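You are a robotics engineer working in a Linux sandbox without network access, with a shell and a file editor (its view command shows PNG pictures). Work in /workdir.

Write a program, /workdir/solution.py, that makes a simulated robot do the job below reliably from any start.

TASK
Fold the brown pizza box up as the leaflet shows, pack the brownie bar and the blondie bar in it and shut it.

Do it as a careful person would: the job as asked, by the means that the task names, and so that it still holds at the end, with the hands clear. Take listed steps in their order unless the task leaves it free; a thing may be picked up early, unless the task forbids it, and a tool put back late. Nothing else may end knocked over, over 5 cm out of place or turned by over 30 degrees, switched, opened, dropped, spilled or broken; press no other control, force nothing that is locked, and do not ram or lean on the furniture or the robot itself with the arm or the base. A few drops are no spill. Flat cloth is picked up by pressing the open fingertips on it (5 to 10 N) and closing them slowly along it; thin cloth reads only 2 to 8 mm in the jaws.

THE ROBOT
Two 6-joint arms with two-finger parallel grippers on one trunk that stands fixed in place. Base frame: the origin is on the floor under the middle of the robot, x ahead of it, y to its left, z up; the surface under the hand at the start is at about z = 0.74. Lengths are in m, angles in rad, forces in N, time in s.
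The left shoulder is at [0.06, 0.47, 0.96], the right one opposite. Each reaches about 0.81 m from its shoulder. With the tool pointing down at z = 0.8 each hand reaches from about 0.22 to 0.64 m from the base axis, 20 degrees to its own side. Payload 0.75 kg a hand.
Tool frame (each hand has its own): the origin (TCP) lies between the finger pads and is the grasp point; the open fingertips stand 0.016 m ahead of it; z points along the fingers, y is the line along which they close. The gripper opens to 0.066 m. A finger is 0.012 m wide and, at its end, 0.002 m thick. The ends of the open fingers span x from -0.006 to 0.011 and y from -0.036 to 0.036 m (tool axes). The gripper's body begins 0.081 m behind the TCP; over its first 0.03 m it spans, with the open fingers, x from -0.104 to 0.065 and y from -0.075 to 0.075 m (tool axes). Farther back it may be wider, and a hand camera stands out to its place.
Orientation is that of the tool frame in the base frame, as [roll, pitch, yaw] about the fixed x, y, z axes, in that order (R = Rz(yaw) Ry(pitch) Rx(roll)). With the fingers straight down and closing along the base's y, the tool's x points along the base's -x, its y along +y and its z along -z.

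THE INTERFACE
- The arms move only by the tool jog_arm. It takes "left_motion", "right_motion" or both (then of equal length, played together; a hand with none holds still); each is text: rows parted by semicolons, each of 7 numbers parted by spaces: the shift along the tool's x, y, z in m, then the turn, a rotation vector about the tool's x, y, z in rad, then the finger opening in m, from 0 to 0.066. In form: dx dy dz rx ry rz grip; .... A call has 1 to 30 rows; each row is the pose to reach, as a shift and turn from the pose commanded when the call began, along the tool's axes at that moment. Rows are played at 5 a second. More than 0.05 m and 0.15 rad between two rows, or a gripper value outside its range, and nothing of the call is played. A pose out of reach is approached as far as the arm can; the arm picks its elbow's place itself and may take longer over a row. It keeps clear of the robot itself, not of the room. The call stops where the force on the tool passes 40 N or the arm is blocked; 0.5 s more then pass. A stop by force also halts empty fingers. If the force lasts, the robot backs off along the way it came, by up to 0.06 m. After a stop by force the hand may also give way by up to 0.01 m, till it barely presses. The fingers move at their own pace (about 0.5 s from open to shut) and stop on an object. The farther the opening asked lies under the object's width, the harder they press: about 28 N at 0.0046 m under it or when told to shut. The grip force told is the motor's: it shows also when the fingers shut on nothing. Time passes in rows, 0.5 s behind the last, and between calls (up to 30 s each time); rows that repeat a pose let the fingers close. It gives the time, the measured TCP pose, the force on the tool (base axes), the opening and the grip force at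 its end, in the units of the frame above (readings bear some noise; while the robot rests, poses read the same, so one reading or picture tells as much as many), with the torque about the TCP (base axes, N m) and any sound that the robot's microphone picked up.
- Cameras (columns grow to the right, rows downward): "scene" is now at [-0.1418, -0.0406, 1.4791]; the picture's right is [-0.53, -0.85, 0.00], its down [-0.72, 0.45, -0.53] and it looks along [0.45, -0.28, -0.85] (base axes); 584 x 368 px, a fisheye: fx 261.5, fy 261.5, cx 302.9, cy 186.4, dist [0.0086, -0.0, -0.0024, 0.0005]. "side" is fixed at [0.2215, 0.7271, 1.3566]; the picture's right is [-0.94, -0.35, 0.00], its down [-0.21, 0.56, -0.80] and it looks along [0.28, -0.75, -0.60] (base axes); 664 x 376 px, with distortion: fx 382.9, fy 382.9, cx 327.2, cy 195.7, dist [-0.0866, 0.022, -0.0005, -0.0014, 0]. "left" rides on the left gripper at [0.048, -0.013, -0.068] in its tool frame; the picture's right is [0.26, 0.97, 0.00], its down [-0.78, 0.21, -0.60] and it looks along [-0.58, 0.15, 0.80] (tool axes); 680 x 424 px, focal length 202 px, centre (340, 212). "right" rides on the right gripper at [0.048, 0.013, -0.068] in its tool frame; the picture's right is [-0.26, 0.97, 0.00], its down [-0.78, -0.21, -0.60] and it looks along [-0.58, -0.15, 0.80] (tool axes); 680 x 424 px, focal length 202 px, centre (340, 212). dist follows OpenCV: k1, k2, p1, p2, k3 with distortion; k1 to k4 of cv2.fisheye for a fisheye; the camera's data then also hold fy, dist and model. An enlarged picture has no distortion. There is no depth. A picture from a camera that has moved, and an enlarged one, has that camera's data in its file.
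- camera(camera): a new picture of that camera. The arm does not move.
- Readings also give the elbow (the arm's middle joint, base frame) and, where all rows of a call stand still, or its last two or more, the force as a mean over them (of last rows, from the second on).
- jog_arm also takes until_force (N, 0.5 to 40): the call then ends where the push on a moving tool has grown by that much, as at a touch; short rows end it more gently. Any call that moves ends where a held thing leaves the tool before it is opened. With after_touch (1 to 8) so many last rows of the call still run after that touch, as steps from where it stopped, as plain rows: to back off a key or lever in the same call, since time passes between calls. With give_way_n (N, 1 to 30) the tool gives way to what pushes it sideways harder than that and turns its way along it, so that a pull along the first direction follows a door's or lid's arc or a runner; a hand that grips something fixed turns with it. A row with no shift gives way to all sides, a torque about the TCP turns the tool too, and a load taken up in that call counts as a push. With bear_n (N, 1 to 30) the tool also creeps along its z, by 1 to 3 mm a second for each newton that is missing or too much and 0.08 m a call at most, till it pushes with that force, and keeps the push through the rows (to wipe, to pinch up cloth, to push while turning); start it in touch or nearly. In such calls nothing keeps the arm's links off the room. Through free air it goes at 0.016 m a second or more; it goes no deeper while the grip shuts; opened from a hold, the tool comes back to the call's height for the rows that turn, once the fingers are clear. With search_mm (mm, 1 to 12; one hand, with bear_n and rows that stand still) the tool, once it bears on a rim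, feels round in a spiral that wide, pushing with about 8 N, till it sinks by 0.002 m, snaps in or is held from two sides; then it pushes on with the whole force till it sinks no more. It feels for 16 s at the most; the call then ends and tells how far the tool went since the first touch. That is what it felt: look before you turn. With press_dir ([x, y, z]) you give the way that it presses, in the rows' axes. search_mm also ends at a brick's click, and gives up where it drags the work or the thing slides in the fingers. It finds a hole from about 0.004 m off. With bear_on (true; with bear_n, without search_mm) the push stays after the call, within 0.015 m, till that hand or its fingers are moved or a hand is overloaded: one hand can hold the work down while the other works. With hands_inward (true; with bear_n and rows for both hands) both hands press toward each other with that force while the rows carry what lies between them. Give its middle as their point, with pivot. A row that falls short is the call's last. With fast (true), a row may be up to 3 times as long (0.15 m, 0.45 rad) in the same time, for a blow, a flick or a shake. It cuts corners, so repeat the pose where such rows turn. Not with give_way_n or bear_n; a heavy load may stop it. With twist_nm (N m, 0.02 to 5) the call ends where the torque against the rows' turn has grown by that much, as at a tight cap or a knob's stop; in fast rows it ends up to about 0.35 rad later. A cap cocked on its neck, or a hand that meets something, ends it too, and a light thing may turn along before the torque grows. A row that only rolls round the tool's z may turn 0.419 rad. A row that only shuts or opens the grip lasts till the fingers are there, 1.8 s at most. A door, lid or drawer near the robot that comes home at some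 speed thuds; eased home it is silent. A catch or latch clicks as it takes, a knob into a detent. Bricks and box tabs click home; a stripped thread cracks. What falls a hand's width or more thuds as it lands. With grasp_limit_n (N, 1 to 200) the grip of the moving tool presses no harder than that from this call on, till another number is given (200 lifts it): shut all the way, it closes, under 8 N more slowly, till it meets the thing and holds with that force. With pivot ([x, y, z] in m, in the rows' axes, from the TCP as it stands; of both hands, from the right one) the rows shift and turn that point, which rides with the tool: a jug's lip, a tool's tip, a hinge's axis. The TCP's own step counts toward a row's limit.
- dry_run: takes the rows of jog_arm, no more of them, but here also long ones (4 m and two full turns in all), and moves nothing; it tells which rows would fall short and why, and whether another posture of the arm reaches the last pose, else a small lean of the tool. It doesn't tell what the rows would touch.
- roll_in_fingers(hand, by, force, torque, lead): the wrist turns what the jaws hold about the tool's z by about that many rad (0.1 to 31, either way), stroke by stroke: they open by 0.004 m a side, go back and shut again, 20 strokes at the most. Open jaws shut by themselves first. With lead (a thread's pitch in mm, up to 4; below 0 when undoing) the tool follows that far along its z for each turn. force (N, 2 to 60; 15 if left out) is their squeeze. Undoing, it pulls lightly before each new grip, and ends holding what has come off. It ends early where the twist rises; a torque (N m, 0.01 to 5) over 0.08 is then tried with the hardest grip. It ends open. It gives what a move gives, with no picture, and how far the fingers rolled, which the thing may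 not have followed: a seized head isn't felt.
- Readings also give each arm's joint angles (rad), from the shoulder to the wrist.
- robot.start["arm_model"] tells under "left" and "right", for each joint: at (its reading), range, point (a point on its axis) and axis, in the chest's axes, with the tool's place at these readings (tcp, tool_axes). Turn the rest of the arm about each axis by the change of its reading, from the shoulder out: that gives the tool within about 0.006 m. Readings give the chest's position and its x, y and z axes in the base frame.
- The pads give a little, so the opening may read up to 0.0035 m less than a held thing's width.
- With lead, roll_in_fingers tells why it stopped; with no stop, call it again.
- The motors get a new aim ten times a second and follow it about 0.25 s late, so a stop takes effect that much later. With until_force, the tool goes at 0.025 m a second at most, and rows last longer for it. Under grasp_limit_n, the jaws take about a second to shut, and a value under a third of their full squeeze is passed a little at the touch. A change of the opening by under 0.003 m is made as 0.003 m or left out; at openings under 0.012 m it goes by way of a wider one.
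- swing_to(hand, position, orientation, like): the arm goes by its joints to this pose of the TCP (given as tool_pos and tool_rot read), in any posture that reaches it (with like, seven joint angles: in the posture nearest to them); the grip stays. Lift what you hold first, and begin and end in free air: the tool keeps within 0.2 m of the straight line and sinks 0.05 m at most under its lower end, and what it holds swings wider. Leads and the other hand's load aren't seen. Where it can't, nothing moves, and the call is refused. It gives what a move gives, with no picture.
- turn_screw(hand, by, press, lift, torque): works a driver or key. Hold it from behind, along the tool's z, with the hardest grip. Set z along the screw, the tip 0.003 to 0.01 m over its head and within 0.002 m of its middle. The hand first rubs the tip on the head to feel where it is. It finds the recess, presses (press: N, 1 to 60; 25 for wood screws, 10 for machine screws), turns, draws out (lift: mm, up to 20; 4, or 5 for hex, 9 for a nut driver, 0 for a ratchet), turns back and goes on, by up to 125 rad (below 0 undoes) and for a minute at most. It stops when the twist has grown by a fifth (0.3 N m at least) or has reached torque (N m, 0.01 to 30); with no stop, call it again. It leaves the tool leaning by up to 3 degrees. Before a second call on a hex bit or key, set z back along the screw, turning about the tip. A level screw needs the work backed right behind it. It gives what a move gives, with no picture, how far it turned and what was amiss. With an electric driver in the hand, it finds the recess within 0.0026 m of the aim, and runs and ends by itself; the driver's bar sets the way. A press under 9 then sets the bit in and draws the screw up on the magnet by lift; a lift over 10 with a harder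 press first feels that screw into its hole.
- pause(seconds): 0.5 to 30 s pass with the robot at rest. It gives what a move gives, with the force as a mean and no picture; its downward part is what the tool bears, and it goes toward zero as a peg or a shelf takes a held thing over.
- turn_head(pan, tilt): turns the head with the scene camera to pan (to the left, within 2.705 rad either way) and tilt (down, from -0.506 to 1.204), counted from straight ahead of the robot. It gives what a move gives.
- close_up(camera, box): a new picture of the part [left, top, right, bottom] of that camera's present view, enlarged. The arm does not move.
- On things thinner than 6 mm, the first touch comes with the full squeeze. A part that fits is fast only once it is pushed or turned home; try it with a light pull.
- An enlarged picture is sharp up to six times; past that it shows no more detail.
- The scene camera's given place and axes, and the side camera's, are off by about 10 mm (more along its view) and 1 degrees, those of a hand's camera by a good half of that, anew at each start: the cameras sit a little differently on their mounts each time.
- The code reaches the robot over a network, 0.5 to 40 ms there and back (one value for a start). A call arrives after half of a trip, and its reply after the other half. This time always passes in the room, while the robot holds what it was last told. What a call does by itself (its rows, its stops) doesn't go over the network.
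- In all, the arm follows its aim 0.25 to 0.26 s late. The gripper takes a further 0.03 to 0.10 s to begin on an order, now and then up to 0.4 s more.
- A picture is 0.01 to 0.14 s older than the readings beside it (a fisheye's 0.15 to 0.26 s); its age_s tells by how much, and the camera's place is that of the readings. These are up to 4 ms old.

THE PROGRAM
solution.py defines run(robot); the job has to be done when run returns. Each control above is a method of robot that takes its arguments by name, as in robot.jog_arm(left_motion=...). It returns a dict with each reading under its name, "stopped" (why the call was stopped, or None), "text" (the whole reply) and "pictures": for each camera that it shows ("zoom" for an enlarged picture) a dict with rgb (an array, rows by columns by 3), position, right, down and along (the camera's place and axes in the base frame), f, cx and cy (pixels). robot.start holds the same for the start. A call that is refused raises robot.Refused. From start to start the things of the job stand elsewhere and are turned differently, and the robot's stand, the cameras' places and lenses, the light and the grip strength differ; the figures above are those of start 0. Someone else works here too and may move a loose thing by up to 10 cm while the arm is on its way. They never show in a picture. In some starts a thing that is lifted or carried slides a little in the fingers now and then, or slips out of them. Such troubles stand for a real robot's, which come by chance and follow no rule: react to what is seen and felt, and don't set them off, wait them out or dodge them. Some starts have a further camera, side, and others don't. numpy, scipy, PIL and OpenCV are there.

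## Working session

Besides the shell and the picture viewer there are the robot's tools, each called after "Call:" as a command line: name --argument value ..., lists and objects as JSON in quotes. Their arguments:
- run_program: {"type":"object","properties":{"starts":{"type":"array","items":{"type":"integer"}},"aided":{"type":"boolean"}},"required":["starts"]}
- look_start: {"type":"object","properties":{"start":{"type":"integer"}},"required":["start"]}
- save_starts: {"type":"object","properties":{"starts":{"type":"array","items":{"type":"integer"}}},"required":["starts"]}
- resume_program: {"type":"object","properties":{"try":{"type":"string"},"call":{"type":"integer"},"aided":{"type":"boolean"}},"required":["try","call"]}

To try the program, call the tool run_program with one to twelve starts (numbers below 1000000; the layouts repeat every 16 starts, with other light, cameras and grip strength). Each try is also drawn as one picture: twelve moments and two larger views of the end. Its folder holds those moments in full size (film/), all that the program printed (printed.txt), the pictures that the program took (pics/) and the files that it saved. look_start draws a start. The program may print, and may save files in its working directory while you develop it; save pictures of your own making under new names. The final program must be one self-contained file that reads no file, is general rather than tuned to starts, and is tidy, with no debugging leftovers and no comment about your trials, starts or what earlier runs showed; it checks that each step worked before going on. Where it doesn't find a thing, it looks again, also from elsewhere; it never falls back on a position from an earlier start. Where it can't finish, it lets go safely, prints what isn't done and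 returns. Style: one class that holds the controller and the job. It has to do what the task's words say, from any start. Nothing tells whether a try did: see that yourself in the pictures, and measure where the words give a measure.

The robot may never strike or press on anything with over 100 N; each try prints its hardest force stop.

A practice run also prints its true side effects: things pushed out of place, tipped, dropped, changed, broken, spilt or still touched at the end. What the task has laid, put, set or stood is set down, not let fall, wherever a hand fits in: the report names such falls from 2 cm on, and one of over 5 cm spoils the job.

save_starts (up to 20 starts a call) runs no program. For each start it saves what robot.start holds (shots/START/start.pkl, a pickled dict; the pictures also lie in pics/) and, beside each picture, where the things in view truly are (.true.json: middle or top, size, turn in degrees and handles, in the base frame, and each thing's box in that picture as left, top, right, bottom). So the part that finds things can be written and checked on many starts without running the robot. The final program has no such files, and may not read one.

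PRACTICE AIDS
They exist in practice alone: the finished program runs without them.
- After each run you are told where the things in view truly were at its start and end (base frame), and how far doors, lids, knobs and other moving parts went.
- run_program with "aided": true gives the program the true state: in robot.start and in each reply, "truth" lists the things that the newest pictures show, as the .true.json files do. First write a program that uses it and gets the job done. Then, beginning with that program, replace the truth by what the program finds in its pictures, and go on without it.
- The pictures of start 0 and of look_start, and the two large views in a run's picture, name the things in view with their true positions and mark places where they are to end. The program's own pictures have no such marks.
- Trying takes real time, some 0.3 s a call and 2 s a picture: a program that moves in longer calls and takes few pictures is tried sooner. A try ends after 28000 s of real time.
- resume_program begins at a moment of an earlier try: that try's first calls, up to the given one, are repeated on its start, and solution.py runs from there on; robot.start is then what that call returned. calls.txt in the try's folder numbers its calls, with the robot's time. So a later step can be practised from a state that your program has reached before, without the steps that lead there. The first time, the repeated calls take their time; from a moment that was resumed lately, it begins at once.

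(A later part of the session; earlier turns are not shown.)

```bash
cd /workdir && sed -n 1370,1720p job.py
```

```text
        origin, frame = self.box_frame()
        return (np.array([*place[:2], TABLE]) - origin) @ frame, turn(Z, place[2] - self.box[2])

    def spot_bar(self, name):
        """Finds a bar with the scene camera."""
        for view in self.scene_views():
            if (place := self.find_bar(view, name, WALL_WORK, 600, 4)) is not None:
                return place
        raise Setback(f'the {name} bar is nowhere to be seen')

    def box_distance(self, places, boxes):
        """How far places on the table are from the box as it slides through those poses."""
        points = np.column_stack([places.reshape(-1, 2), np.full(places.size // 2, TABLE)])
        poses = [panel_poses(box, self.angles) for box in boxes]
        covered = np.any([first_panel(pose, 1e6 * Z, points)[0] >= 0 for pose in poses], 0)
        edges = cKDTree(np.vstack([edge_points(pose)[:, :2] for pose in poses]))
        return edges.query(places)[0] * ~covered.reshape(places.shape[:-1])

    def bare_table(self, top):
        """Where a view from above shows the bare table, leaving a margin round the leaflet's bluer paper."""
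        pale = (top.light > 0.55) & (top.yellow + top.red < 0.21)
        tint = cv2.blur(top.yellow, (5, 5))
        paper = cv2.erode(np.uint8(pale & (tint < np.median(tint[pale]) - 0.04)), np.ones((3, 3)))
        return pale & (cv2.distanceTransform(1 - paper, cv2.DIST_L2, 5) > 50 / top.cell)

    def free_places(self, place, boxes):
        """Roomy places for a bar on the bare table, clear of the box; first those that the nearer arm reaches best."""
        top = self.from_above(self.overview, 0, WALL_WORK, 400, 4)
        own = (abs((top.places - place[:2]) @ turn(Z, place[2])[:2, :2]) < BAR[:2] / 2 + 20).all(2)
        free = (own | self.bare_table(top)) & (self.box_distance(top.places, boxes) > 24)
        room = cv2.distanceTransform(np.uint8(np.pad(free, 1)), cv2.DIST_L2, 5)[1:-1, 1:-1] * top.cell
        reach = top.places - (60, 470 * np.sign(place[1]))
        room = np.min([sample(room, (top.places + step * unit(reach) - top.places[0, 0]) / top.cell + 0.5)
                       for step in (-42, 0, 42)], 0)
        worth = np.minimum(room, 52) - 0.02 * np.linalg.norm(top.places - place[:2], axis=2)
        goals = np.dstack([top.places, np.degrees(np.arctan2(reach[..., 1], reach[..., 0]))])
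        bands = [(room > 38) & (np.linalg.norm(reach, axis=2) < limit) for limit in range(570, 700, 20)]
        return [goals[band][worth[band].argmax()] for band in bands if band.any()]

    def comfortable(self, arm, point, axes):
        """Whether a hand can come down to a pose with a bent arm and wrist, clear of the robot's plate."""
        origin, frame = self.box_frame()
        point, axes = origin + frame @ (point - axes @ TIP), frame @ axes
        beyond = (point + HAND @ axes.T)[:, ::2] - PLATE
        postures = np.array([inverse(point + up * Z, axes, arm.sign, UPRIGHT) for up in (0, 75)])
        return ((postures > JOINT_LOW + (0.1, 0.1, 0.24, 0.1, 2.05, 0.15)).all() and (postures < JOINT_HIGH - 0.08).all()
                and np.linalg.norm(np.maximum(beyond, 0), axis=1).min() > 24 and beyond[:, 0].min() > -25)

    def plan_move(self, place, goals, steepest):
        """The most upright way to take a bar to one of the goals: the arm, its tool's axes in the bar's
        frame at either end, and the goal. None if there is no way."""
        leans = itertools.product((9, 0, 18, -9, -18, -26, -34, *range(22, steepest + 1, 4)), (0, 6, -6, 12, -12, 16, -16),
                                  (0, 4, -4, 8, -8, 12, -12))
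        leans = sorted(leans, key=lambda lean: abs(lean[0] - 5) + 4 * abs(lean[1]) + 1.5 * abs(lean[2]))
        point, axes = self.in_box(place)
        for goal, (along, *asides), arm in itertools.product(goals, leans, (self.right, self.left)):
            first, last = (tool_axes((sin(along), sin(aside), -cos(along)), V) for aside in asides)
            end, end_axes = self.in_box(goal)
            for take in (first, turn(Z, 180) @ first):
                if self.comfortable(arm, point + 8 * Z, axes @ take) and self.comfortable(arm, end + 8 * Z, end_axes @ last):
                    return SimpleNamespace(arm=arm, take=take, put=last, goal=goal)
        return None

    def holds_bar(self, arm):
        return arm is self.carrier and self.opening(arm) > 15

    def pick_bar(self, name, place, planner):
        """Grips a bar gently across its middle and lifts it; returns the planner's way of moving it."""
        height, arm = 80, None
        for _ in range(12):
            if height > 40:
                plan = planner(place)
                if not plan:
                    raise Setback(f'the {name} bar is out of reach')
                if arm and arm is not plan.arm:
                    self.park(arm)
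            point, axes = self.in_box(place)
            self.travel(plan.arm, point + height * Z, axes @ plan.take, grip=OPEN, height=height if arm is plan.arm else 90)
            arm = plan.arm
            self.settle(arm)
            seen = self.find_bar(self.hand_view(arm), name, place, 180, 1.5)
            if seen is None:
                place, height, arm = self.spot_bar(name), 80, None
                continue
            change = seen - place
            change[2] = (change[2] + 90) % 180 - 90
            place = place + change
            if np.linalg.norm(change) > (40 if height > 40 else 10):
                height = 80
            elif height > 40:
                height = 36
            elif self.grip_bar(arm, place, plan.take):
                return plan
            else:
                height = 80
        raise Setback(f'the {name} bar could not be picked up')

    def grip_bar(self, arm, place, grasp):
        point, axes = self.in_box(place)
        self.line(arm, point + 30 * Z, axes @ grasp)
        self.line(arm, point + max(8, 36 * abs(grasp[2, 1])) * Z, step=8)
        self.settle(arm)
        self.limit_grip(arm, 4)
        self.carrier = arm
        self.line(arm, grip=0)
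        self.line(arm, rows=6)
        self.play()
        self.note(f"gripped {self.reading[arm.name + '_grip_width']} {self.reading[arm.name + '_grip_force']}", arm, TIP, point)
        if 33 < self.opening(arm) < 57:
            self.line(arm, point + 30 * Z, step=6)
            self.play()
            if self.holds_bar(arm):
                return True
        self.release(arm, OPEN)
        return False

    def release(self, arm, grip):
        self.line(arm, grip=grip, rows=4)
        self.line(arm, rows=2)
        self.limit_grip(arm, 200)
        self.carrier = None

    def move_bar(self, name, place, planner):
        """Takes a bar to where the planner says; returns where it is then seen and whether it slipped on the way."""
        plan = self.pick_bar(name, place, planner)
        arm, (point, axes) = plan.arm, self.in_box(plan.goal)
        self.travel(arm, point + 70 * Z, axes @ plan.put, height=75)
        self.settle(arm, tries=1)
        if self.holds_bar(arm):
            self.line(arm, point + 24 * Z, step=12)
            self.settle(arm, tries=1)
        slipped = not self.holds_bar(arm)
        if not slipped:
            self.line(arm, point + (8 + 15 * abs(plan.put[1, 2])) * Z, step=4)
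            self.line(arm, rows=2)
            self.play()
            self.note('down', arm, TIP, point)
        self.release(arm, 61)
        self.rise(arm, 80)
        self.line(arm, grip=OPEN)
        self.settle(arm, tries=1)
        if self.lies_inside(plan.goal):
            self.locate(arm)
        seen = self.find_bar(self.hand_view(arm), name, plan.goal, 150, 1.5)
        self.park(arm)
        return self.spot_bar(name) if seen is None else seen, slipped

    def clear_table(self):
        """Moves a bar aside if it lies where the blank is to be folded and there is a better place for it."""
        def planner(start):
            return self.plan_move(start, self.free_places(start, boxes), 46)

        boxes = np.linspace(self.box, WALL_WORK, 6)
        outline = np.array(list(itertools.product(np.linspace(-0.5, 0.5, 5), repeat=2))) * BAR[:2]
        for name in BARS:
            place, slipped = self.spot_bar(name), False
            for attempt in itertools.count():
                gap = self.box_distance(place[:2] + outline @ turn(Z, place[2])[:2, :2].T, boxes).min()
                self.note(f'gap {gap:.0f}')
                if gap > 5 and not slipped or not planner(place):
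                    break
                if attempt == 4:
                    raise Setback(f'the {name} bar is in the way')
                place, slipped = self.move_bar(name, place, planner)

    def lies_inside(self, place):
        point, axes = self.in_box(place)
        return (abs(point[:2]) + abs(axes[:2, :2]) @ BAR[:2] / 2 < 80).all()

    def plan_packing(self, place, slots):
        """A way for a bar to a free slot in the box or, if it lies too far off for that, to a nearer place."""
        free = [v for v in slots if all(abs(v - taken) > 55 for taken in self.packed.values())]
        return (self.plan_move(place, [self.box + turn(Z, self.box[2]) @ (0, v, 0) for v in free], 26)
                or self.plan_move(place, self.free_places(place, [self.box]), 46))

    def pack_bar(self, name, slots):
        """Sets a bar down in the box. If it slips from the fingers, it is taken up again, wherever it lands."""
        place, slipped = self.spot_bar(name), False
        for attempt in itertools.count():
            if self.lies_inside(place) and not slipped:
                break
            if attempt == 5:
                raise Setback(f'the {name} bar is not in the box')
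            place, slipped = self.move_bar(name, place, lambda start: self.plan_packing(start, slots))
        self.note(f'packed {self.in_box(place)[0]} {place[2] - self.box[2]:.0f}')
        self.packed[name] = self.in_box(place)[0][1]

    def pack(self):
        """Packs the first bar into the slot that the second need not be carried over."""
        self.look()
        self.drag(LID_WORK, 30)
        second = self.in_box(self.spot_bar(BARS[1]))[0]
        slots = sorted((-30, 42), key=lambda v: -abs(v - second[1]))
        for name in BARS:
            if name not in self.packed:
                self.pack_bar(name, slots)

    # -------------------------------------------------------------- shutting

    def behind_lid(self, along, back, lid):
        point, axes = self.on_panel('lid', (0, 146.7 + along), {'back': back, 'lid': lid})
        return point - 3 * axes[:, 2]

    def swing_lid(self):
        """Pushes the lid over from behind until its wings are in, while the right hand stops the box."""
        arm, stop = self.left, self.right
        back, lid = self.angles['back'], self.angles['lid']
        way = BENT_SWING if lid > 18 else FRESH_SWING
        states = [state for state in way if sum(state[1:]) > back + lid] or way[-1:]
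        edge = self.behind_lid(182, back, lid)
        tilt = np.interp(edge[2], (25, 55), (40, 55))
        if back + lid < 45:
            approach = np.maximum(edge + [(0, 40, 30), (0, 14, -30), (0, -12, -24)], (-np.inf, -np.inf, tilt - 35))
        else:
            outward = sin(back + lid) * V - cos(back + lid) * Z
            approach = self.behind_lid(states[0][0], back, lid) + np.outer((45, 25, 8), outward)
        steep, axes = (self.facing(arm, -V * sin(angle) - Z * cos(angle), U) for angle in (tilt, 55))
        self.travel(arm, approach[0], steep, grip=0)
        self.line(arm, approach[1])
        self.travel(stop, np.array([0, -125.0, 60]), self.facing(stop, V * sin(52) - Z * cos(52), U), grip=OPEN)
        self.settle(arm, stop, tries=1)
        self.line(stop, np.array([0, -110.0, 26]))
        self.line(stop, np.array([0, -98.0, 26]), step=4)
        self.line(arm, approach[2])
        for state in states:
            self.line(arm, self.behind_lid(*state), axes, step=10 if state[2] < 50 else 6)
            if state[2] == 45:
                self.line(arm, rows=2)
                self.play()
                self.note('wings', arm, TIP, self.behind_lid(*state))
                if (self.pose(arm, TIP)[0] - self.behind_lid(*state)) @ unit(V + Z) > 8:
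                    raise Setback('the wings did not go in')
        self.play()
        self.angles.update(back=90.0, lid=64.0)

    def straddle(self, lid, flap, above=0):
        """The right hand's pose with one fingertip on the lid and the other on its flap."""
        spots = (self.on_panel(name, (0, v), {'lid': lid, 'flap': flap}) for name, v in (('lid', 294), ('flap', 357)))
        return self.astride(*(point - axes[:, 2] + above * Z for point, axes in spots))

    def tuck_flap(self):
        """The right jaws take the lid over, squeeze its flap in and bring both down, while the left hand
        backs the box."""
        stop, arm, flap = self.left, self.right, self.angles['flap']
        self.line(arm, np.array([0, -135.0, 45]))
        self.line(arm, np.array([0, -135.0, 130]))
        self.line(arm, **self.straddle(64, flap, 35))
        self.settle(arm, tries=1)
        self.line(arm, **self.straddle(64, flap, 8), step=10)
        self.line(arm, **self.straddle(68, flap + 4), step=5)
        self.play()
        self.note('landed', arm, TIP, self.straddle(68, flap + 4)['point'])
        for point in ((0, 50, 105), (0, 125, 70), (0, 115, 38)):
            self.line(stop, np.array(point), step=14)
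        self.settle(stop, tries=1)
        self.line(stop, np.array([0, 96.5, 38]), force=-1.5 * V, step=4)
        self.play()
        self.note('backed', stop)
        for state in ((68, 85), (69, 100), (71, 111), (75, 113), (81, 110)):
            self.line(arm, **self.straddle(*state), force=1.5 * V, rows=3)
        self.play()
        self.note('tucked', arm, TIP, self.straddle(*state)['point'])
        for lid, tilt, grip in ((82, 20, 42), (82, 8, OPEN), (86, 8, OPEN), (90, 8, OPEN)):
            way = cos(tilt) * V + sin(tilt) * Z
            point = self.behind_lid(148, 90, lid) - 2 * Z - way * grip / 2
            self.line(arm, point, self.facing(arm, np.cross(way, U), way), grip=grip, rows=3)
        self.settle(arm, tries=3)
        self.call('pause', seconds=4)
        self.note('pressed', arm, TIP, point)
        self.line(stop, rows=4)
        self.line(stop, np.array([0, 130.0, 50]), step=6)
        self.line(stop, np.array([0, 200.0, 100]))
        self.play()
        self.line(arm, point + 25 * Z, step=6)
        self.line(arm, np.array([0, -170.0, 170]))
        self.park(stop)
        self.angles.update(back=88.0, lid=92.0, flap=88.0)

    def shut(self):
        if self.angles['back'] + self.angles['lid'] < 120:
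            self.fold_lid()
        self.swing_lid()
        self.tuck_flap()
        views, back = self.look(LID_STATES), self.angles['back']
        ajar, level = (sum(self.cover(view, panel_poses(self.box, {**self.angles, 'lid': slope - back})) for view in views)
                       for slope in (172, 180))
        self.note(f'ajar {ajar - level:.0f}')
        if back + self.angles['lid'] < 170 or ajar > level:
            raise Setback('the lid does not stay shut')

    # --------------------------------------------------------------- the job

    def prepare(self):
        """Finds the blank, makes room for it and brings it within easy reach of both arms."""
        self.survey(90)
        self.calibrate()
        self.clear_table()
        start = self.box
        self.drag(WALL_WORK, 14)
        if np.linalg.norm(self.box[:2] - start[:2]) > 100:
            self.park(*self.arms)
            self.calibrate()

    def stages(self):
        """The job in the leaflet's order: what is done, by which method, and in which states that may leave the folds."""
        def either(part, high):
            return [sweep(f'{which} {part}', 0, high) for which in SIDES]

        flap = sweep('flap', 0, 70)
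        return [('finding the box', self.prepare, []),
                ('raising the side walls', self.raise_sides, either('side', 85)),
                ('folding the front ears in', self.fold_front_ears, either('front ear', 80)),
                ('locking the front wall', self.lock_front, [[LOCKED, *FRONT_STATES[1:]]]),
                ('folding the back ears in', self.fold_back_ears, either('back ear', 86)),
                ('raising the back wall', self.raise_lid, [AJAR_STATES]),
                ('folding the wings and the flap in', self.fold_lid, [LID_STATES[-4:], *either('wing', 92), flap]),
                ('packing the bars', self.pack, [LID_STATES[-4:]]),
                ('shutting the lid', self.shut, [LID_STATES, [{'flap': 62}, {'flap': 88}]])]

    def persist(self, step, unknowns):
        """Does a stage. After a setback the hands draw back, the box is found anew and the stage goes on."""
        for attempt in range(5):
            try:
                if attempt:
                    self.withdraw()
                if attempt and unknowns:
                    self.find_anew(*unknowns)
                return step()
            except (Setback, self.robot.Refused) as trouble:
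                self.note(f'SETBACK {trouble}')
                last = trouble
        raise Setback(last)

    def run(self, first=0):
        stages = self.stages()
        for number, (_, step, unknowns) in enumerate(stages):
            if number < first:  # dev
                continue  # dev
            try:
                self.persist(step, unknowns)
                self.save(f'stage{number}')
            except Setback as trouble:
                print(f'Not done ({trouble}):', ', '.join(what for what, _, _ in stages[number:]))
                break
        try:
            self.withdraw()
        except (Setback, self.robot.Refused) as trouble:
            print(f'The hands could not be parked ({trouble}).')
```

```bash
cd /workdir && sed -n 530,855p job.py
```

```text
    # ---------------------------------------------------------------- seeing

    def camera_pose(self, arm, joints, offsets, mount):
        """A hand camera's place and its axes (right, down, along) in the base frame."""
        point, axes, _ = forward(joints + offsets, arm.sign)
        place, camera = self.camera_mount(arm, mount)
        return point + axes @ place, axes @ camera

    def camera_mount(self, arm, mount):
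        axes = tool_axes((-0.5767, 0.153 * arm.sign, 0.8025), np.array([0.2562 * arm.sign, 0.9666, 0]))
        return (np.array([47.5, -12.6 * arm.sign, -68]) + mount[:3],
                spin(mount[3:]) @ np.column_stack([axes[:, 1], -axes[:, 0], axes[:, 2]]))

    def view(self, picture, camera, slack):
        """A picture in shares of the table's white, with its camera's data and how far those may be off
        (mm, degrees). The colour of that white is the usual one of all the camera's pictures."""
        rgb = picture['rgb'] + np.float32(4)
        white = np.median(rgb[rgb[..., 2] >= np.percentile(rgb[..., 2], 88)], 0)
        self.tints[camera].append(white / white[0])
        return SimpleNamespace(
            rgb=rgb / np.float32(white[0] * np.median(self.tints[camera], 0)), exposure=white[0], slack=slack,
            place=1000 * np.array(picture['position']),
            axes=np.column_stack([picture['right'], picture['down'], picture['along']]),
            focal=np.array([picture['f'], picture.get('fy', picture['f'])]),
            centre=np.array([picture['cx'], picture['cy']]),
            fisheye=picture['dist'] if picture.get('model') == 'fisheye' else None)

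    def hand_view(self, arm):
        view = self.view(self.call('camera', camera=arm.name)['pictures'][arm.name], arm.name, (2, 0.4))
        view.joints = self.joints(arm)
        view.place, view.axes = self.camera_pose(arm, view.joints, arm.offsets, arm.mount)
        return view

    def scene_view(self, picture):
        return moved(self.view(picture, 'scene', (3, 0.15)), *self.scene_error)

    def box_view(self):
        """The scene camera's enlarged view of the box and of all the room that its blank takes."""
        pixels = project(self.overview, np.vstack([edge_points(panel_poses(self.box, state)) for state in (self.angles, {})]))
        size = self.overview.rgb.shape[1::-1]
        corners = np.clip([pixels.min(0) - 10, pixels.max(0) + 10], 0, size).astype(int)
        return self.scene_view(self.call('close_up', camera='scene', box=corners.ravel().tolist())['pictures']['zoom'])

    def match_edges(self, view, poses, reach):
        """Finds the box's visible edges in a view, each within so many steps of where it should be.

        A step is a pixel, or 0.9 mm if that is more. An edge shows as a change of colour against the
        table, as a dark groove where it is a flat crease, as a light line where it is cut and faces up,
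        and otherwise as a change of shade.
        """
        axes, shifts = poses
        points, own = edge_points(poses), axes[EDGES.panel]
        along, normal = np.einsum('nij,nj->ni', own, EDGES.along), own[:, :, 2]
        outward, rays = np.cross(along, normal), unit(points - view.place)
        step = np.maximum(np.linalg.norm(points - view.place, axis=1) / view.focal[0], 0.9)[:, None]
        sideways = unit(np.cross(rays, along))
        sideways *= np.sign(dot(sideways, outward) + 1e-9)[:, None]
        (inner, inner_gap), (outer, outer_gap) = (first_panel(poses, view.place, points + k * sideways * (2.5 * step + 1))
                                                  for k in (-1, 1))
        faces = axes[:, :, 2] * np.sign(dot(view.place - shifts, axes[:, :, 2]))[:, None]
        level = (outer >= 0) & (dot(faces[outer], faces[EDGES.panel]) > cos(10)) & (abs(outer_gap) < 12)
        joined = EDGES.crease & (outer == PARENTS[EDGES.panel])
        topmost = ~EDGES.crease & (outward[:, 2] > 0.6) & (dot(outward, rays) < -0.6) & (outer_gap > -2)
        topmost &= (inner == EDGES.panel) | (inner_gap > 0) & ((inner >= 0) | (outer < 0))
        usable = topmost | (inner == EDGES.panel) & (joined | (outer_gap > -2) & ~level)
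        usable &= np.linalg.norm(np.cross(rays, along), axis=1) > 0.3
        topmost &= outer >= 0
        points = points + CARD / 2 * np.where(joined[:, None], unit(faces[EDGES.panel] + faces[outer] + 1e-9),
                                              normal * (np.sign(dot(sideways, normal)) * ~topmost)[:, None])

        offsets = np.arange(-reach - 4, reach + 4.1, 0.5)
        middle, beside, ahead = (project(view, points + shift)[:, None, None] for shift in (0, sideways * step, along))
        pixels = middle + (beside - middle) * offsets[:, None, None] + (ahead - middle) * np.linspace(-2, 2, 5)[:, None]
        red, _, blue = np.moveaxis(sample(view.rgb, pixels) + 1e-3, -1, 0)
        lit = gaussian_filter1d(1.0 * is_robot(red, blue).any(2), 2, axis=1) < 0.02
        light, brown = np.log(red).mean(2), np.log(red / blue).mean(2)

        def slope(profile, width):
            return gaussian_filter1d(profile, width, axis=1, order=1, mode='nearest')

        scores = np.select([kind[:, None] for kind in (outer < 0, topmost, level)],
                           [-16 * slope(brown, 2), -50 * slope(slope(light, 1.5), 1.5), 250 * slope(slope(light, 3), 3)],
                           30 * abs(slope(light, 2))) * lit
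        usable &= lit[:, len(offsets) // 2]
        found, clear = peaks(scores[:, 8:-8] * np.exp(-0.5 * (offsets[8:-8] / reach) ** 2), offsets[8:-8], 0.3)
        clear &= usable
        return SimpleNamespace(panel=EDGES.panel[clear], points=points[clear], ways=(sideways / step)[clear],
                               misses=found[clear], expected=usable.sum())

    def cover(self, view, poses):
        """How much more of what is brown than of the bare table the box would cover in a view."""
        red, _, blue = np.moveaxis(view.rgb[4::8, 4::8], -1, 0)
        evidence = np.clip((np.log(red / blue) - 0.22) * 9, -1, 1) * ~is_robot(red, blue)
        rows, columns = np.nonzero(evidence)
        rays = np.column_stack([(np.column_stack([columns, rows]) * 8 + 4.5 - view.centre) / view.focal, np.ones(len(rows))])
        return evidence[rows, columns][first_panel(poses, view.place, view.place + rays @ view.axes.T)[0] >= 0].sum()

    def fit(self, views, box, angles, slack, folds, reaches):
        """Fits the box, the cameras and some folds to views. Slack and folds tell how far they may be off."""
        def state():
            shifts, turns = change[3 + len(folds):].reshape(-1, 2, 3).transpose(1, 0, 2)
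            return ([moved(view, shift, spin(np.radians(turned))) for view, shift, turned in zip(views, shifts, turns)],
                    box + change[:3], {**angles, **{name: angles[name] + more for name, more in zip(folds, change[3:])}})

        def slopes(edges, number):
            def turning(centre, axis):
                return np.radians(dot(np.cross(axis, edges.points - centre), edges.ways))

            columns = [*edges.ways.T[:2], turning(poses[1][0], Z)]
            for name in folds:
                (point, direction), (axes, shift) = hinge_of(name), (part[NUMBERS[name]] for part in poses)
                columns.append(turning(axes @ point + shift, axes @ direction) * np.isin(edges.panel, carried_by(name)))
            camera = np.zeros((len(views), 6, len(edges.panel)))
            camera[number] = *edges.ways.T, *(turning(cameras[number].place, axis) for axis in np.eye(3))
            return np.vstack([columns, *-camera]).T

        spread = np.array([slack, slack, slack / 3, *folds.values(), *np.repeat([view.slack for view in views], 3)])
        change = np.zeros(len(spread))
        for reach in reaches:
            cameras, *shape = state()
            poses = panel_poses(*shape)
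            found = [self.match_edges(camera, poses, reach) for camera in cameras]
            effects = np.vstack([slopes(edges, number) for number, edges in enumerate(found)]) * spread
            misses = np.concatenate([edges.misses for edges in found])
            for scale in (reach / 2, reach / 4):
                weights = 0.25 / (scale ** 2 + misses ** 2)
                step = np.linalg.solve(effects.T * weights @ effects + np.eye(len(spread)),
                                       effects.T @ (weights * misses) - change / (spread + 1e-9))
                change, misses = change + step * spread, misses - effects @ step
        cameras, *shape = state()
        good, expected = np.sum(abs(misses) < 1.2), sum(edges.expected for edges in found)
        cover = sum(self.cover(camera, panel_poses(*shape)) for camera in cameras)
        return SimpleNamespace(views=cameras, box=shape[0], angles=shape[1], share=good / max(expected, 100),
                               good=good, expected=expected, cover=cover,  # dev
                               score=good - 0.45 * expected + 0.5 * cover)

    def from_above(self, view, height, centre, span, cell):
        """A level square of a view, rows along y and columns along x: its places, and how light, how
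        yellow and how red they are against the bare table."""
        places = np.dstack(np.meshgrid(*[np.arange(-span, span + 0.1, cell)] * 2)) + centre[:2]
        pixels = project(view, np.dstack([places, np.full(places.shape[:2], TABLE + height)]))
        red, green, blue = np.moveaxis(sample(view.rgb, pixels) + 1e-3, -1, 0)
        return SimpleNamespace(places=places, cell=cell, light=red, yellow=np.log(green / blue), red=np.log(red / green))

    def best_cover(self, top, evidence, shape, radius, yaws):
        """Where a shape covers the most evidence: how much, what share of its area that is, and its place and turn."""
        cells = int(radius / top.cell)
        grid = np.dstack(np.meshgrid(*[np.arange(-cells, cells + 1) * top.cell] * 2))
        padded = cv2.copyMakeBorder(np.float32(evidence), *[cells] * 4, cv2.BORDER_CONSTANT)
        found = []
        for yaw in yaws:
            weights = np.float32(shape(grid @ turn(Z, yaw)[:2, :2]))
            _, score, _, (column, row) = cv2.minMaxLoc(cv2.matchTemplate(padded, weights, cv2.TM_CCORR))
            found.append((score, score / weights[weights > 0].sum(), *top.places[row, column], yaw))
        score, share, *place = max(found)
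        return SimpleNamespace(score=score, share=share, place=np.array(place))

    def find_box(self, view, turns, state):
        """Where the box, in that state and turned by no more than that, best covers what is brown in a view."""
        top = self.from_above(view, 0, WALL_WORK, 500, 4)
        evidence = np.clip((top.yellow + top.red - 0.17) * 9, -1, 1) * (top.light > 0.45)
        origin, frame = self.box_frame()
        points = origin + (top.places - WALL_WORK[:2]).reshape(-1, 2) @ frame[:, :2].T
        shown = first_panel(panel_poses(self.box, {**self.angles, **state}), view.place, points)[0] >= 0
        return self.best_cover(top, evidence, lambda places: sample(shown.reshape(evidence.shape), places / 4 + 125.5),
                               400, self.box[2] + np.arange(-turns, turns + 1, 2))

    def find_bar(self, view, name, centre, span, cell):
        """The place and turn of a bar near a centre in a view, or None."""
        def shape(places):
            beyond = (abs(places) - BAR[:2] / 2).max(-1)
            return np.clip(0.5 - beyond / cell, 0, 1) * 2 - (beyond < 14)

        top = self.from_above(view, BAR[2], centre, span, cell)
        if name == 'brownie':
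            evidence = (top.light > 0.12) & (top.light < 0.65) & (top.red > 0.2) & (top.red > top.yellow)
        else:
            evidence = (top.light > 0.5) & (top.red > 0.04) & (top.yellow > top.red + 0.2)
        found = self.best_cover(top, evidence, shape, 85, np.arange(-90, 90, cell))
        self.note(f'{name} {found.share:.2f} {found.place}')
        return found.place if found.share > 0.5 else None

    def finger_outline(self):
        """Points on the open fingertips' outline in the tool's frame, their directions and their side."""
        rows = []
        for side in (-1, 1):
            near, far = np.array([6.17, OPEN / 2, 16]), np.array([-3.26, OPEN / 2, 16])
            outer, back = np.array([0.206, 0.435, -1]), np.array([-0.377, 0.11, -1])
            for first, last, count in ((near + 2.9 * V + 28 * outer, near + 2.9 * V + 1.5 * outer, 14),
                                       (near - 1.4 * U, far + 1.4 * U, 8), (far + 1.5 * back, far + 40 * back, 14)):
                rows += [(*place * (1, side, 1), *unit(last - first) * (1, side, 1), side)
                         for place in np.linspace(first, last, count)]
        rows = np.array(rows)
        return rows[:, :3], rows[:, 3:6], rows[:, 6:]

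    def find_fingers(self, arm, views):
        """Finds the fingertips in a hand's pictures; returns their miss as a function of the camera's mount."""
        places, along, side = self.finger_outline()
        bright = np.minimum(np.max([view.rgb[..., 0] * view.exposure for view in views], 0), 164)

        def outline(mount, shifts=NONE):
            place, axes = self.camera_mount(arm, mount)
            view = SimpleNamespace(**{**vars(views[0]), 'place': place, 'axes': axes})
            pixels, ahead = project(view, places - shifts), project(view, places + along - shifts)
            return pixels, ahead, unit(ahead - pixels)[..., ::-1] * (-1, 1) * side

        shifts = np.stack(np.meshgrid(*[np.arange(-18, 19, 1.5)] * 3), -1).reshape(-1, 1, 3)
        pixels, _, normals = outline(np.zeros(6), shifts)
        contrast = sample(bright, pixels + 3 * normals) - sample(bright, pixels - 3 * normals)
        mount = np.append(shifts[contrast.sum(1).argmax(), 0], NONE)
        for reach in (5, 3, 2):
            pixels, _, normals = outline(mount)
            offsets = np.arange(-reach - 3, reach + 3.1, 0.25)
            profile = sample(bright, pixels[:, None] + normals[:, None] * offsets[:, None])
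            found, clear = peaks(gaussian_filter1d(profile, 3, axis=1, order=1)[:, 12:-12], offsets[12:-12], 3)
            seen = pixels + normals * found[:, None]

            def misses(mount):
                return across(*outline(mount)[:2], seen)[clear]

            mount = least_squares(lambda mount: np.append(misses(mount), mount[3:] * 50), mount, loss='soft_l1',
                                  f_scale=0.4, x_scale='jac').x
        if np.sum(abs(misses(mount)) < 1) < 40:
            raise Setback(f'the {arm.name} camera does not show its fingertips')
        arm.mount = mount
        return misses

    def adjust(self, sights, fingers):
        """Fits the joints' offsets, the cameras' mounts and the box's place to where the cameras saw themselves."""
        def misses(values):
            origin, frame = self.box_frame(values[24:])
            rows = []
            for arm, (offsets, mount) in zip(self.arms, values[:24].reshape(2, 2, 6)):
                rows += [offsets / 0.035, mount / np.repeat((5, 0.01), 3), fingers[arm.name](mount)]
                for joints, seen_place, seen_axes in sights[arm.name].values():
                    place, axes = self.camera_pose(arm, joints, offsets, mount)
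                    rows += [(place + 100 * axes[:, 2] - origin - frame @ (seen_place + 100 * seen_axes[:, 2])) / 0.7,
                             spin_of(axes.T @ frame @ seen_axes) / 0.003]
            return np.concatenate(rows)

        start = np.concatenate([part for arm in self.arms for part in (arm.offsets, arm.mount)] + [self.box])
        result = least_squares(misses, start, loss='soft_l1', f_scale=1.5, x_scale='jac', max_nfev=12)
        for arm, (offsets, mount) in zip(self.arms, result.x[:24].reshape(2, 2, 6)):
            arm.offsets, arm.mount = offsets, mount
        self.box = result.x[24:]
        return result.cost / sum(map(len, sights.values()))

    def scene_views(self):
        """Pictures of the table, with the hands out of the way and the head turned another way each time."""
        self.park(*self.arms)
        for pan, tilt in GAZES:
            self.call('turn_head', pan=pan, tilt=tilt)
            self.call('pause', seconds=0.6)
            self.overview = self.scene_view(self.call('camera', camera='scene')['pictures']['scene'])
            yield self.overview

    def survey(self, turns, states=({},)):
        """Finds the box roughly, in whichever of the states it is."""
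        for view in self.scene_views():
            found = max((self.find_box(view, turns, state) for state in states), key=lambda found: found.score)
            self.note(f'box {found.share:.2f} {found.place}')
            if found.share > 0.3:
                self.box = found.place
                return
        raise Setback('the box is nowhere to be seen')

    def tour(self, arm):
        """Pictures of the table from several postures of an arm."""
        origin, frame = self.box_frame()
        centre, home, views = (np.array([390, 20, TABLE]) - origin) @ frame, self.homeward(arm), []
        for back, aside, height, lean, roll in ((40, 0, 190, 0, 0), (90, 50, 130, 15, 40), (30, -60, 120, 15, -40),
                                                (120, -30, 110, 30, -20), (20, 40, 100, 25, 10), (130, 0, 120, -5, 0)):
            axes = self.facing(arm, -Z * cos(lean) - home * sin(lean), np.cross(Z, home)) @ turn(Z, roll)
            self.swing(arm, centre + back * home + aside * np.cross(Z, home) + height * Z, axes, grip=OPEN)
            self.settle(arm, tries=1)
            views.append(self.hand_view(arm))
        self.park(arm)
        return views

    def sight(self, view, tilts):
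        """A view of the flat blank with its camera put where it truly stood; None if that is unclear."""
        for tilt in tilts:
            fit = self.fit([moved(view, NONE, spin(np.radians(tilt)))], self.box, self.angles, 0, {}, (30, 20, 12, 6, 3, 2))
            if fit.share > 0.68:
                self.note(f'{fit.good} of {fit.expected} {tilt}')
                return fit.views[0]
        return None

    def calibrate(self):
        """Looks at the flat blank from several postures to learn where the hands and the cameras truly are."""
        views = {arm.name: self.tour(arm) for arm in self.arms}
        fingers = {arm.name: self.find_fingers(arm, views[arm.name]) for arm in self.arms}
        sights, misfit = {name: {} for name in views}, np.inf
        tilts = sorted(itertools.product((0, -6, 6), repeat=3), key=np.linalg.norm)
        for again, arm in itertools.product((False, True), self.arms):
            seen = sights[arm.name]
            for number, view in enumerate(views[arm.name]):
                view.slack, (view.place, view.axes) = (25, 4), self.camera_pose(arm, view.joints, arm.offsets, arm.mount)
                if number not in seen and (true := self.sight(view, tilts[:1 if again else 7 if seen else 27])):
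                    origin, frame = self.box_frame()
                    seen[number] = view.joints, (true.place - origin) @ frame, frame.T @ true.axes
                    misfit = self.adjust(sights, fingers)
        self.note(f'adjusted {misfit:.1f} {[len(seen) for seen in sights.values()]}')
        self.scene_error = NONE, np.eye(3)
        view = self.box_view()
        view.slack = 15, 1.5
        true = self.sight(view, np.divide(tilts, 4))
        if min(map(len, sights.values())) < 3 or misfit > 20 or not true:
            raise Setback('the views of the blank do not agree')
        self.scene_error = true.place - view.place, true.axes @ view.axes.T

    def interpret(self, views, choices, slack):
        """The best fit of the box to views. Each choice lists states that some folds may be in, the likeliest first."""
        def worth(fit):
            return fit.score + 6 * sum(all(abs(fit.angles[name] - angle) < 6 for name, angle in states[0].items())
                                       for states in choices)

        def best_of(states, box, angles, reaches):
            return max((self.fit(views, box, {**angles, **state}, slack, folds, reaches) for state in states), key=worth)

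        folds = {name: 3 for name, angle in self.angles.items() if angle and not (self.locked and name in LOCKED)}
        folds.update({name: 8 for states in choices for state in states for name in state})
        best = best_of(choices[0] if choices else [{}], self.box, self.angles, (3 * slack, 1.5 * slack, 4, 2))
        for states in choices:
            best = best_of([{}, *states], best.box, best.angles, (8, 4, 2))
        for name in ('back', 'lid', 'flap'):
```

```bash
cd /workdir && grep -n "" runs/077_start113/log.txt | sed -n '/firmed/,$p' | cut -c1-260 | head -60; sed -n '234,240p;264,270p' runs/077_start113/calls.txt | cut -c1-400
```

```text
97:firmed [-2. -2. 27.] [  3.8 -89.5  56.2]  BOX [ 9.2 -4.7 -0.1]
98:hold 21 [ 0. -1. 21.] [  0.4 -20.8   4.5] 
99:  fit#225 hover 572/587  dbox [ 1.8 -2.3  0.1] true-fit [ 7.4 -2.4 -0.2] 
100:  fit#228 hover 526/545  dbox [0.1 1.4 0. ] true-fit [ 7.4 -3.5 -0.3] 
101:level 1.7  BOX [ 7.5 -3.9 -0.3]
102:caught err [ 0.9 -1.3  3.5] 
103:up err [-3.5 -2.6 -4.4] flap=18
104:  fit#235 hover 556/586  dbox [ 0.1 -0.8 -0.1] true-fit [ 7.4 -3.1 -0.1] flap:19/18
105:STOPPED 237 raise_back/raise_lid stopped in row 6 (left hand): the force on the tool passed its limit at 45 N (the readings
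106:SETBACK stopped in row 6 (left hand): the force on the tool passed its limit at 45 N (the readings are from after the stop); the commanded pose is now the measured one 
107:box 0.94 [410.  -40.    9.9]  BOX [  7.4 -11.5  -0.9]
108:  fit#255 find_anew 1018/1063  dbox [ 4.2 -1.  -0.1] true-fit [ 6.8 -2.  -0.7] 
109:  fit#258 hover 601/644  dbox [-1.5  2.1 -0. ] true-fit [ 8.3 -4.  -0.7] 
110:firmed [ 2. -1. 22.] [  2.9 -90.9  56.4] top=89 inner=92 BOX [ 9.2 -5.  -0.5]
111:hold 21 [-3. -4. 26.] [  2.3 -21.9   4.6] 
112:  fit#266 hover 563/592  dbox [ 1.6 -2.   0.1] true-fit [ 7.6 -4.  -0.6] 
113:STOPPED 268 raise_back/raise_lid stopped in row 7 (left hand): the force on the tool passed its limit at 48 N (the readings
114:SETBACK stopped in row 7 (left hand): the force on the tool passed its limit at 48 N (the readings are from after the stop); the commanded pose is now the measured one  BOX [ 7.5 -3.4 -0.6]
115:box 0.94 [414.  -48.    9.7]  BOX [  8.5 -11.4  -0.6]
116:  fit#286 find_anew 898/1108  dbox [ 1.8 -1.7 -0.2] true-fit [ 6.2 -1.3 -0.4] 
117:  fit#289 hover 610/654  dbox [-2.5  3.1 -0. ] true-fit [ 8.7 -4.4 -0.4] 
118:firmed [ 2.  0. 23.] [  3.2 -88.8  56.3]  BOX [ 9.7 -5.6 -0.4]
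119:hold 21 [ 4.  2. 23.] [  0.4 -19.9   4.5] 
120:  fit#297 hover 560/593  dbox [ 1.6 -1.5  0.1] true-fit [ 8.1 -4.1 -0.4] 
121:  fit#300 hover 518/546  dbox [ 0.5 -0.7  0.1] true-fit [ 7.8 -3.7 -0.5] 
122:level 1.6  BOX [ 8.2 -3.8 -0.5]
123:caught err [1.3 6.9 1.7] 
124:up err [-5.  -2.3 -5.7] back=22 lid=20 flap=29
125:  fit#307 hover 567/590  dbox [ 0.2 -0.6 -0.1] true-fit [ 6.9 -2.2 -0.4] flap:15/19
126:pinched [ -1.9 336.4  29.6] back=2 lid=3 flap=42 BOX [ 6.4 -1.  -0.4]
127:held [ -5.8  68.4 245.9] top=87 back=90 lid=9 flap=-18 FBE=90 NBE=90 BOX [3.4 3.  0.8] TILT 1
128:  fit#315 raise_back 734/750  dbox [-6.   5.1  0.7] true-fit [ 9.5 -2.1  0.1] back:26/27 flap:4/3
129:CHECKPOINT stage5 call 315 t 652.7 cpu 46
130:  fit#318 hover 535/565  dbox [ 1.1 -0.3  0.1] true-fit [ 8.7 -2.7  0. ] 
131:peak err [-2.8 -4.2  3.2] back=27 lid=2 flap=-15 FBE=88 NBE=87 NW=98 BOX [ 8.2 -2.4  0. ]
132:  fit#323 pinch_fold 548/591  dbox [-1.1  0.8 -0. ] true-fit [ 8.3 -3.2  0. ] lid:-3/2 flap:-2/-3 NW:50/51
133:  fit#326 hover 593/660  dbox [1.2 1.5 0.1] true-fit [ 7.4 -4.9 -0. ] lid:-3/2
134:peak err [-1.8 -0.1 -1.7] back=29 lid=-2 flap=-20 NW=152 BOX [ 8.7 -6.1 -0. ]
135:  fit#331 pinch_fold 591/615  dbox [-1.4 -3.1 -0.7] true-fit [10.1 -3.  -0. ] NW:95/91
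136:  fit#334 hover 467/501  dbox [ 1.6 -1.1  0. ] true-fit [ 9.3 -2.4 -0.1] NW:95/91
137:peak err [-1.8 -1.1  2.1] lid=-4 flap=-14 FW=101 NW=91 BOX [ 9.5 -2.3 -0.1]
138:  fit#339 pinch_fold 535/598  dbox [-0.7 -2.5  0.3] true-fit [10.3  0.3 -0.3] FW:51/52 NW:95/91
139:  fit#342 hover 543/610  dbox [ 0.7  1.9 -0.1] true-fit [10.4 -1.5 -0.3] lid:-2/-4 NW:94/91
140:peak err [2.6 0.4 0.8] back=25 lid=-2 flap=-18 FW=153 BOX [11.1 -1.2 -0.3]
141:  fit#347 pinch_fold 537/567  dbox [ 1.7  0.5 -0.1] true-fit [ 9.4 -1.7 -0.2] FW:91/92 NW:95/91
142:  fit#350 hover 511/529  dbox [ 1.6  0.1 -0.1] true-fit [ 8.6 -1.6 -0.1] NW:95/91
143:peak err [-2.2  1.9  2.4] back=27 lid=0 flap=114 FW=92 BOX [ 8.4 -1.1 -0.1]
144:  fit#355 pinch_fold 510/537  dbox [0.5 1.5 0.2] true-fit [ 8.  -3.6 -0.4] flap:65/65 NW:94/91
145:CHECKPOINT stage6 call 356 t 765.7 cpu 51
146:  fit#365 pack 882/937  dbox [-2.9 -8.7 -0.6] true-fit [ 6.1 -0.8 -0.3] NW:94/91
147:blondie 0.97 [ 506. -356.   18.] back=24 lid=-2 flap=65 BOX [ 6.1 -0.8 -0.3]
148:   true-seen [15. -7.  0.]
149:brownie 0.88 [ 314. -308.    2.] 
150:   true-seen [14. -4. -1.]
151:brownie 0.93 [ 320.  -309.5    1.5] 
152:brownie 0.94 [ 321.5 -311.     0. ] 
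153:gripped 0.0455 1.9 err [-1.2  0.1 10.2] 
154:MISS 385 note_miss/move_bar right 19
155:down err [ 2.3 -1.3 10.5] 
156:  fit#392 move_bar 459/480  dbox [-1.8  0.8 -0. ] true-fit [ 7.9 -1.6 -0.3] lid:0/-2 NW:95/91
234 488.8 s camera
235 488.8 s close_up
236 493.2 s jog_arm
237 494.9 s jog_arm
238 497.8 s jog_arm
239 498.5 s jog_arm
240 501.6 s jog_arm
264 547.2 s jog_arm
265 547.2 s camera
266 547.2 s close_up
267 551.7 s jog_arm
268 553.8 s jog_arm
269 557.1 s jog_arm
270 557.8 s jog_arm
```

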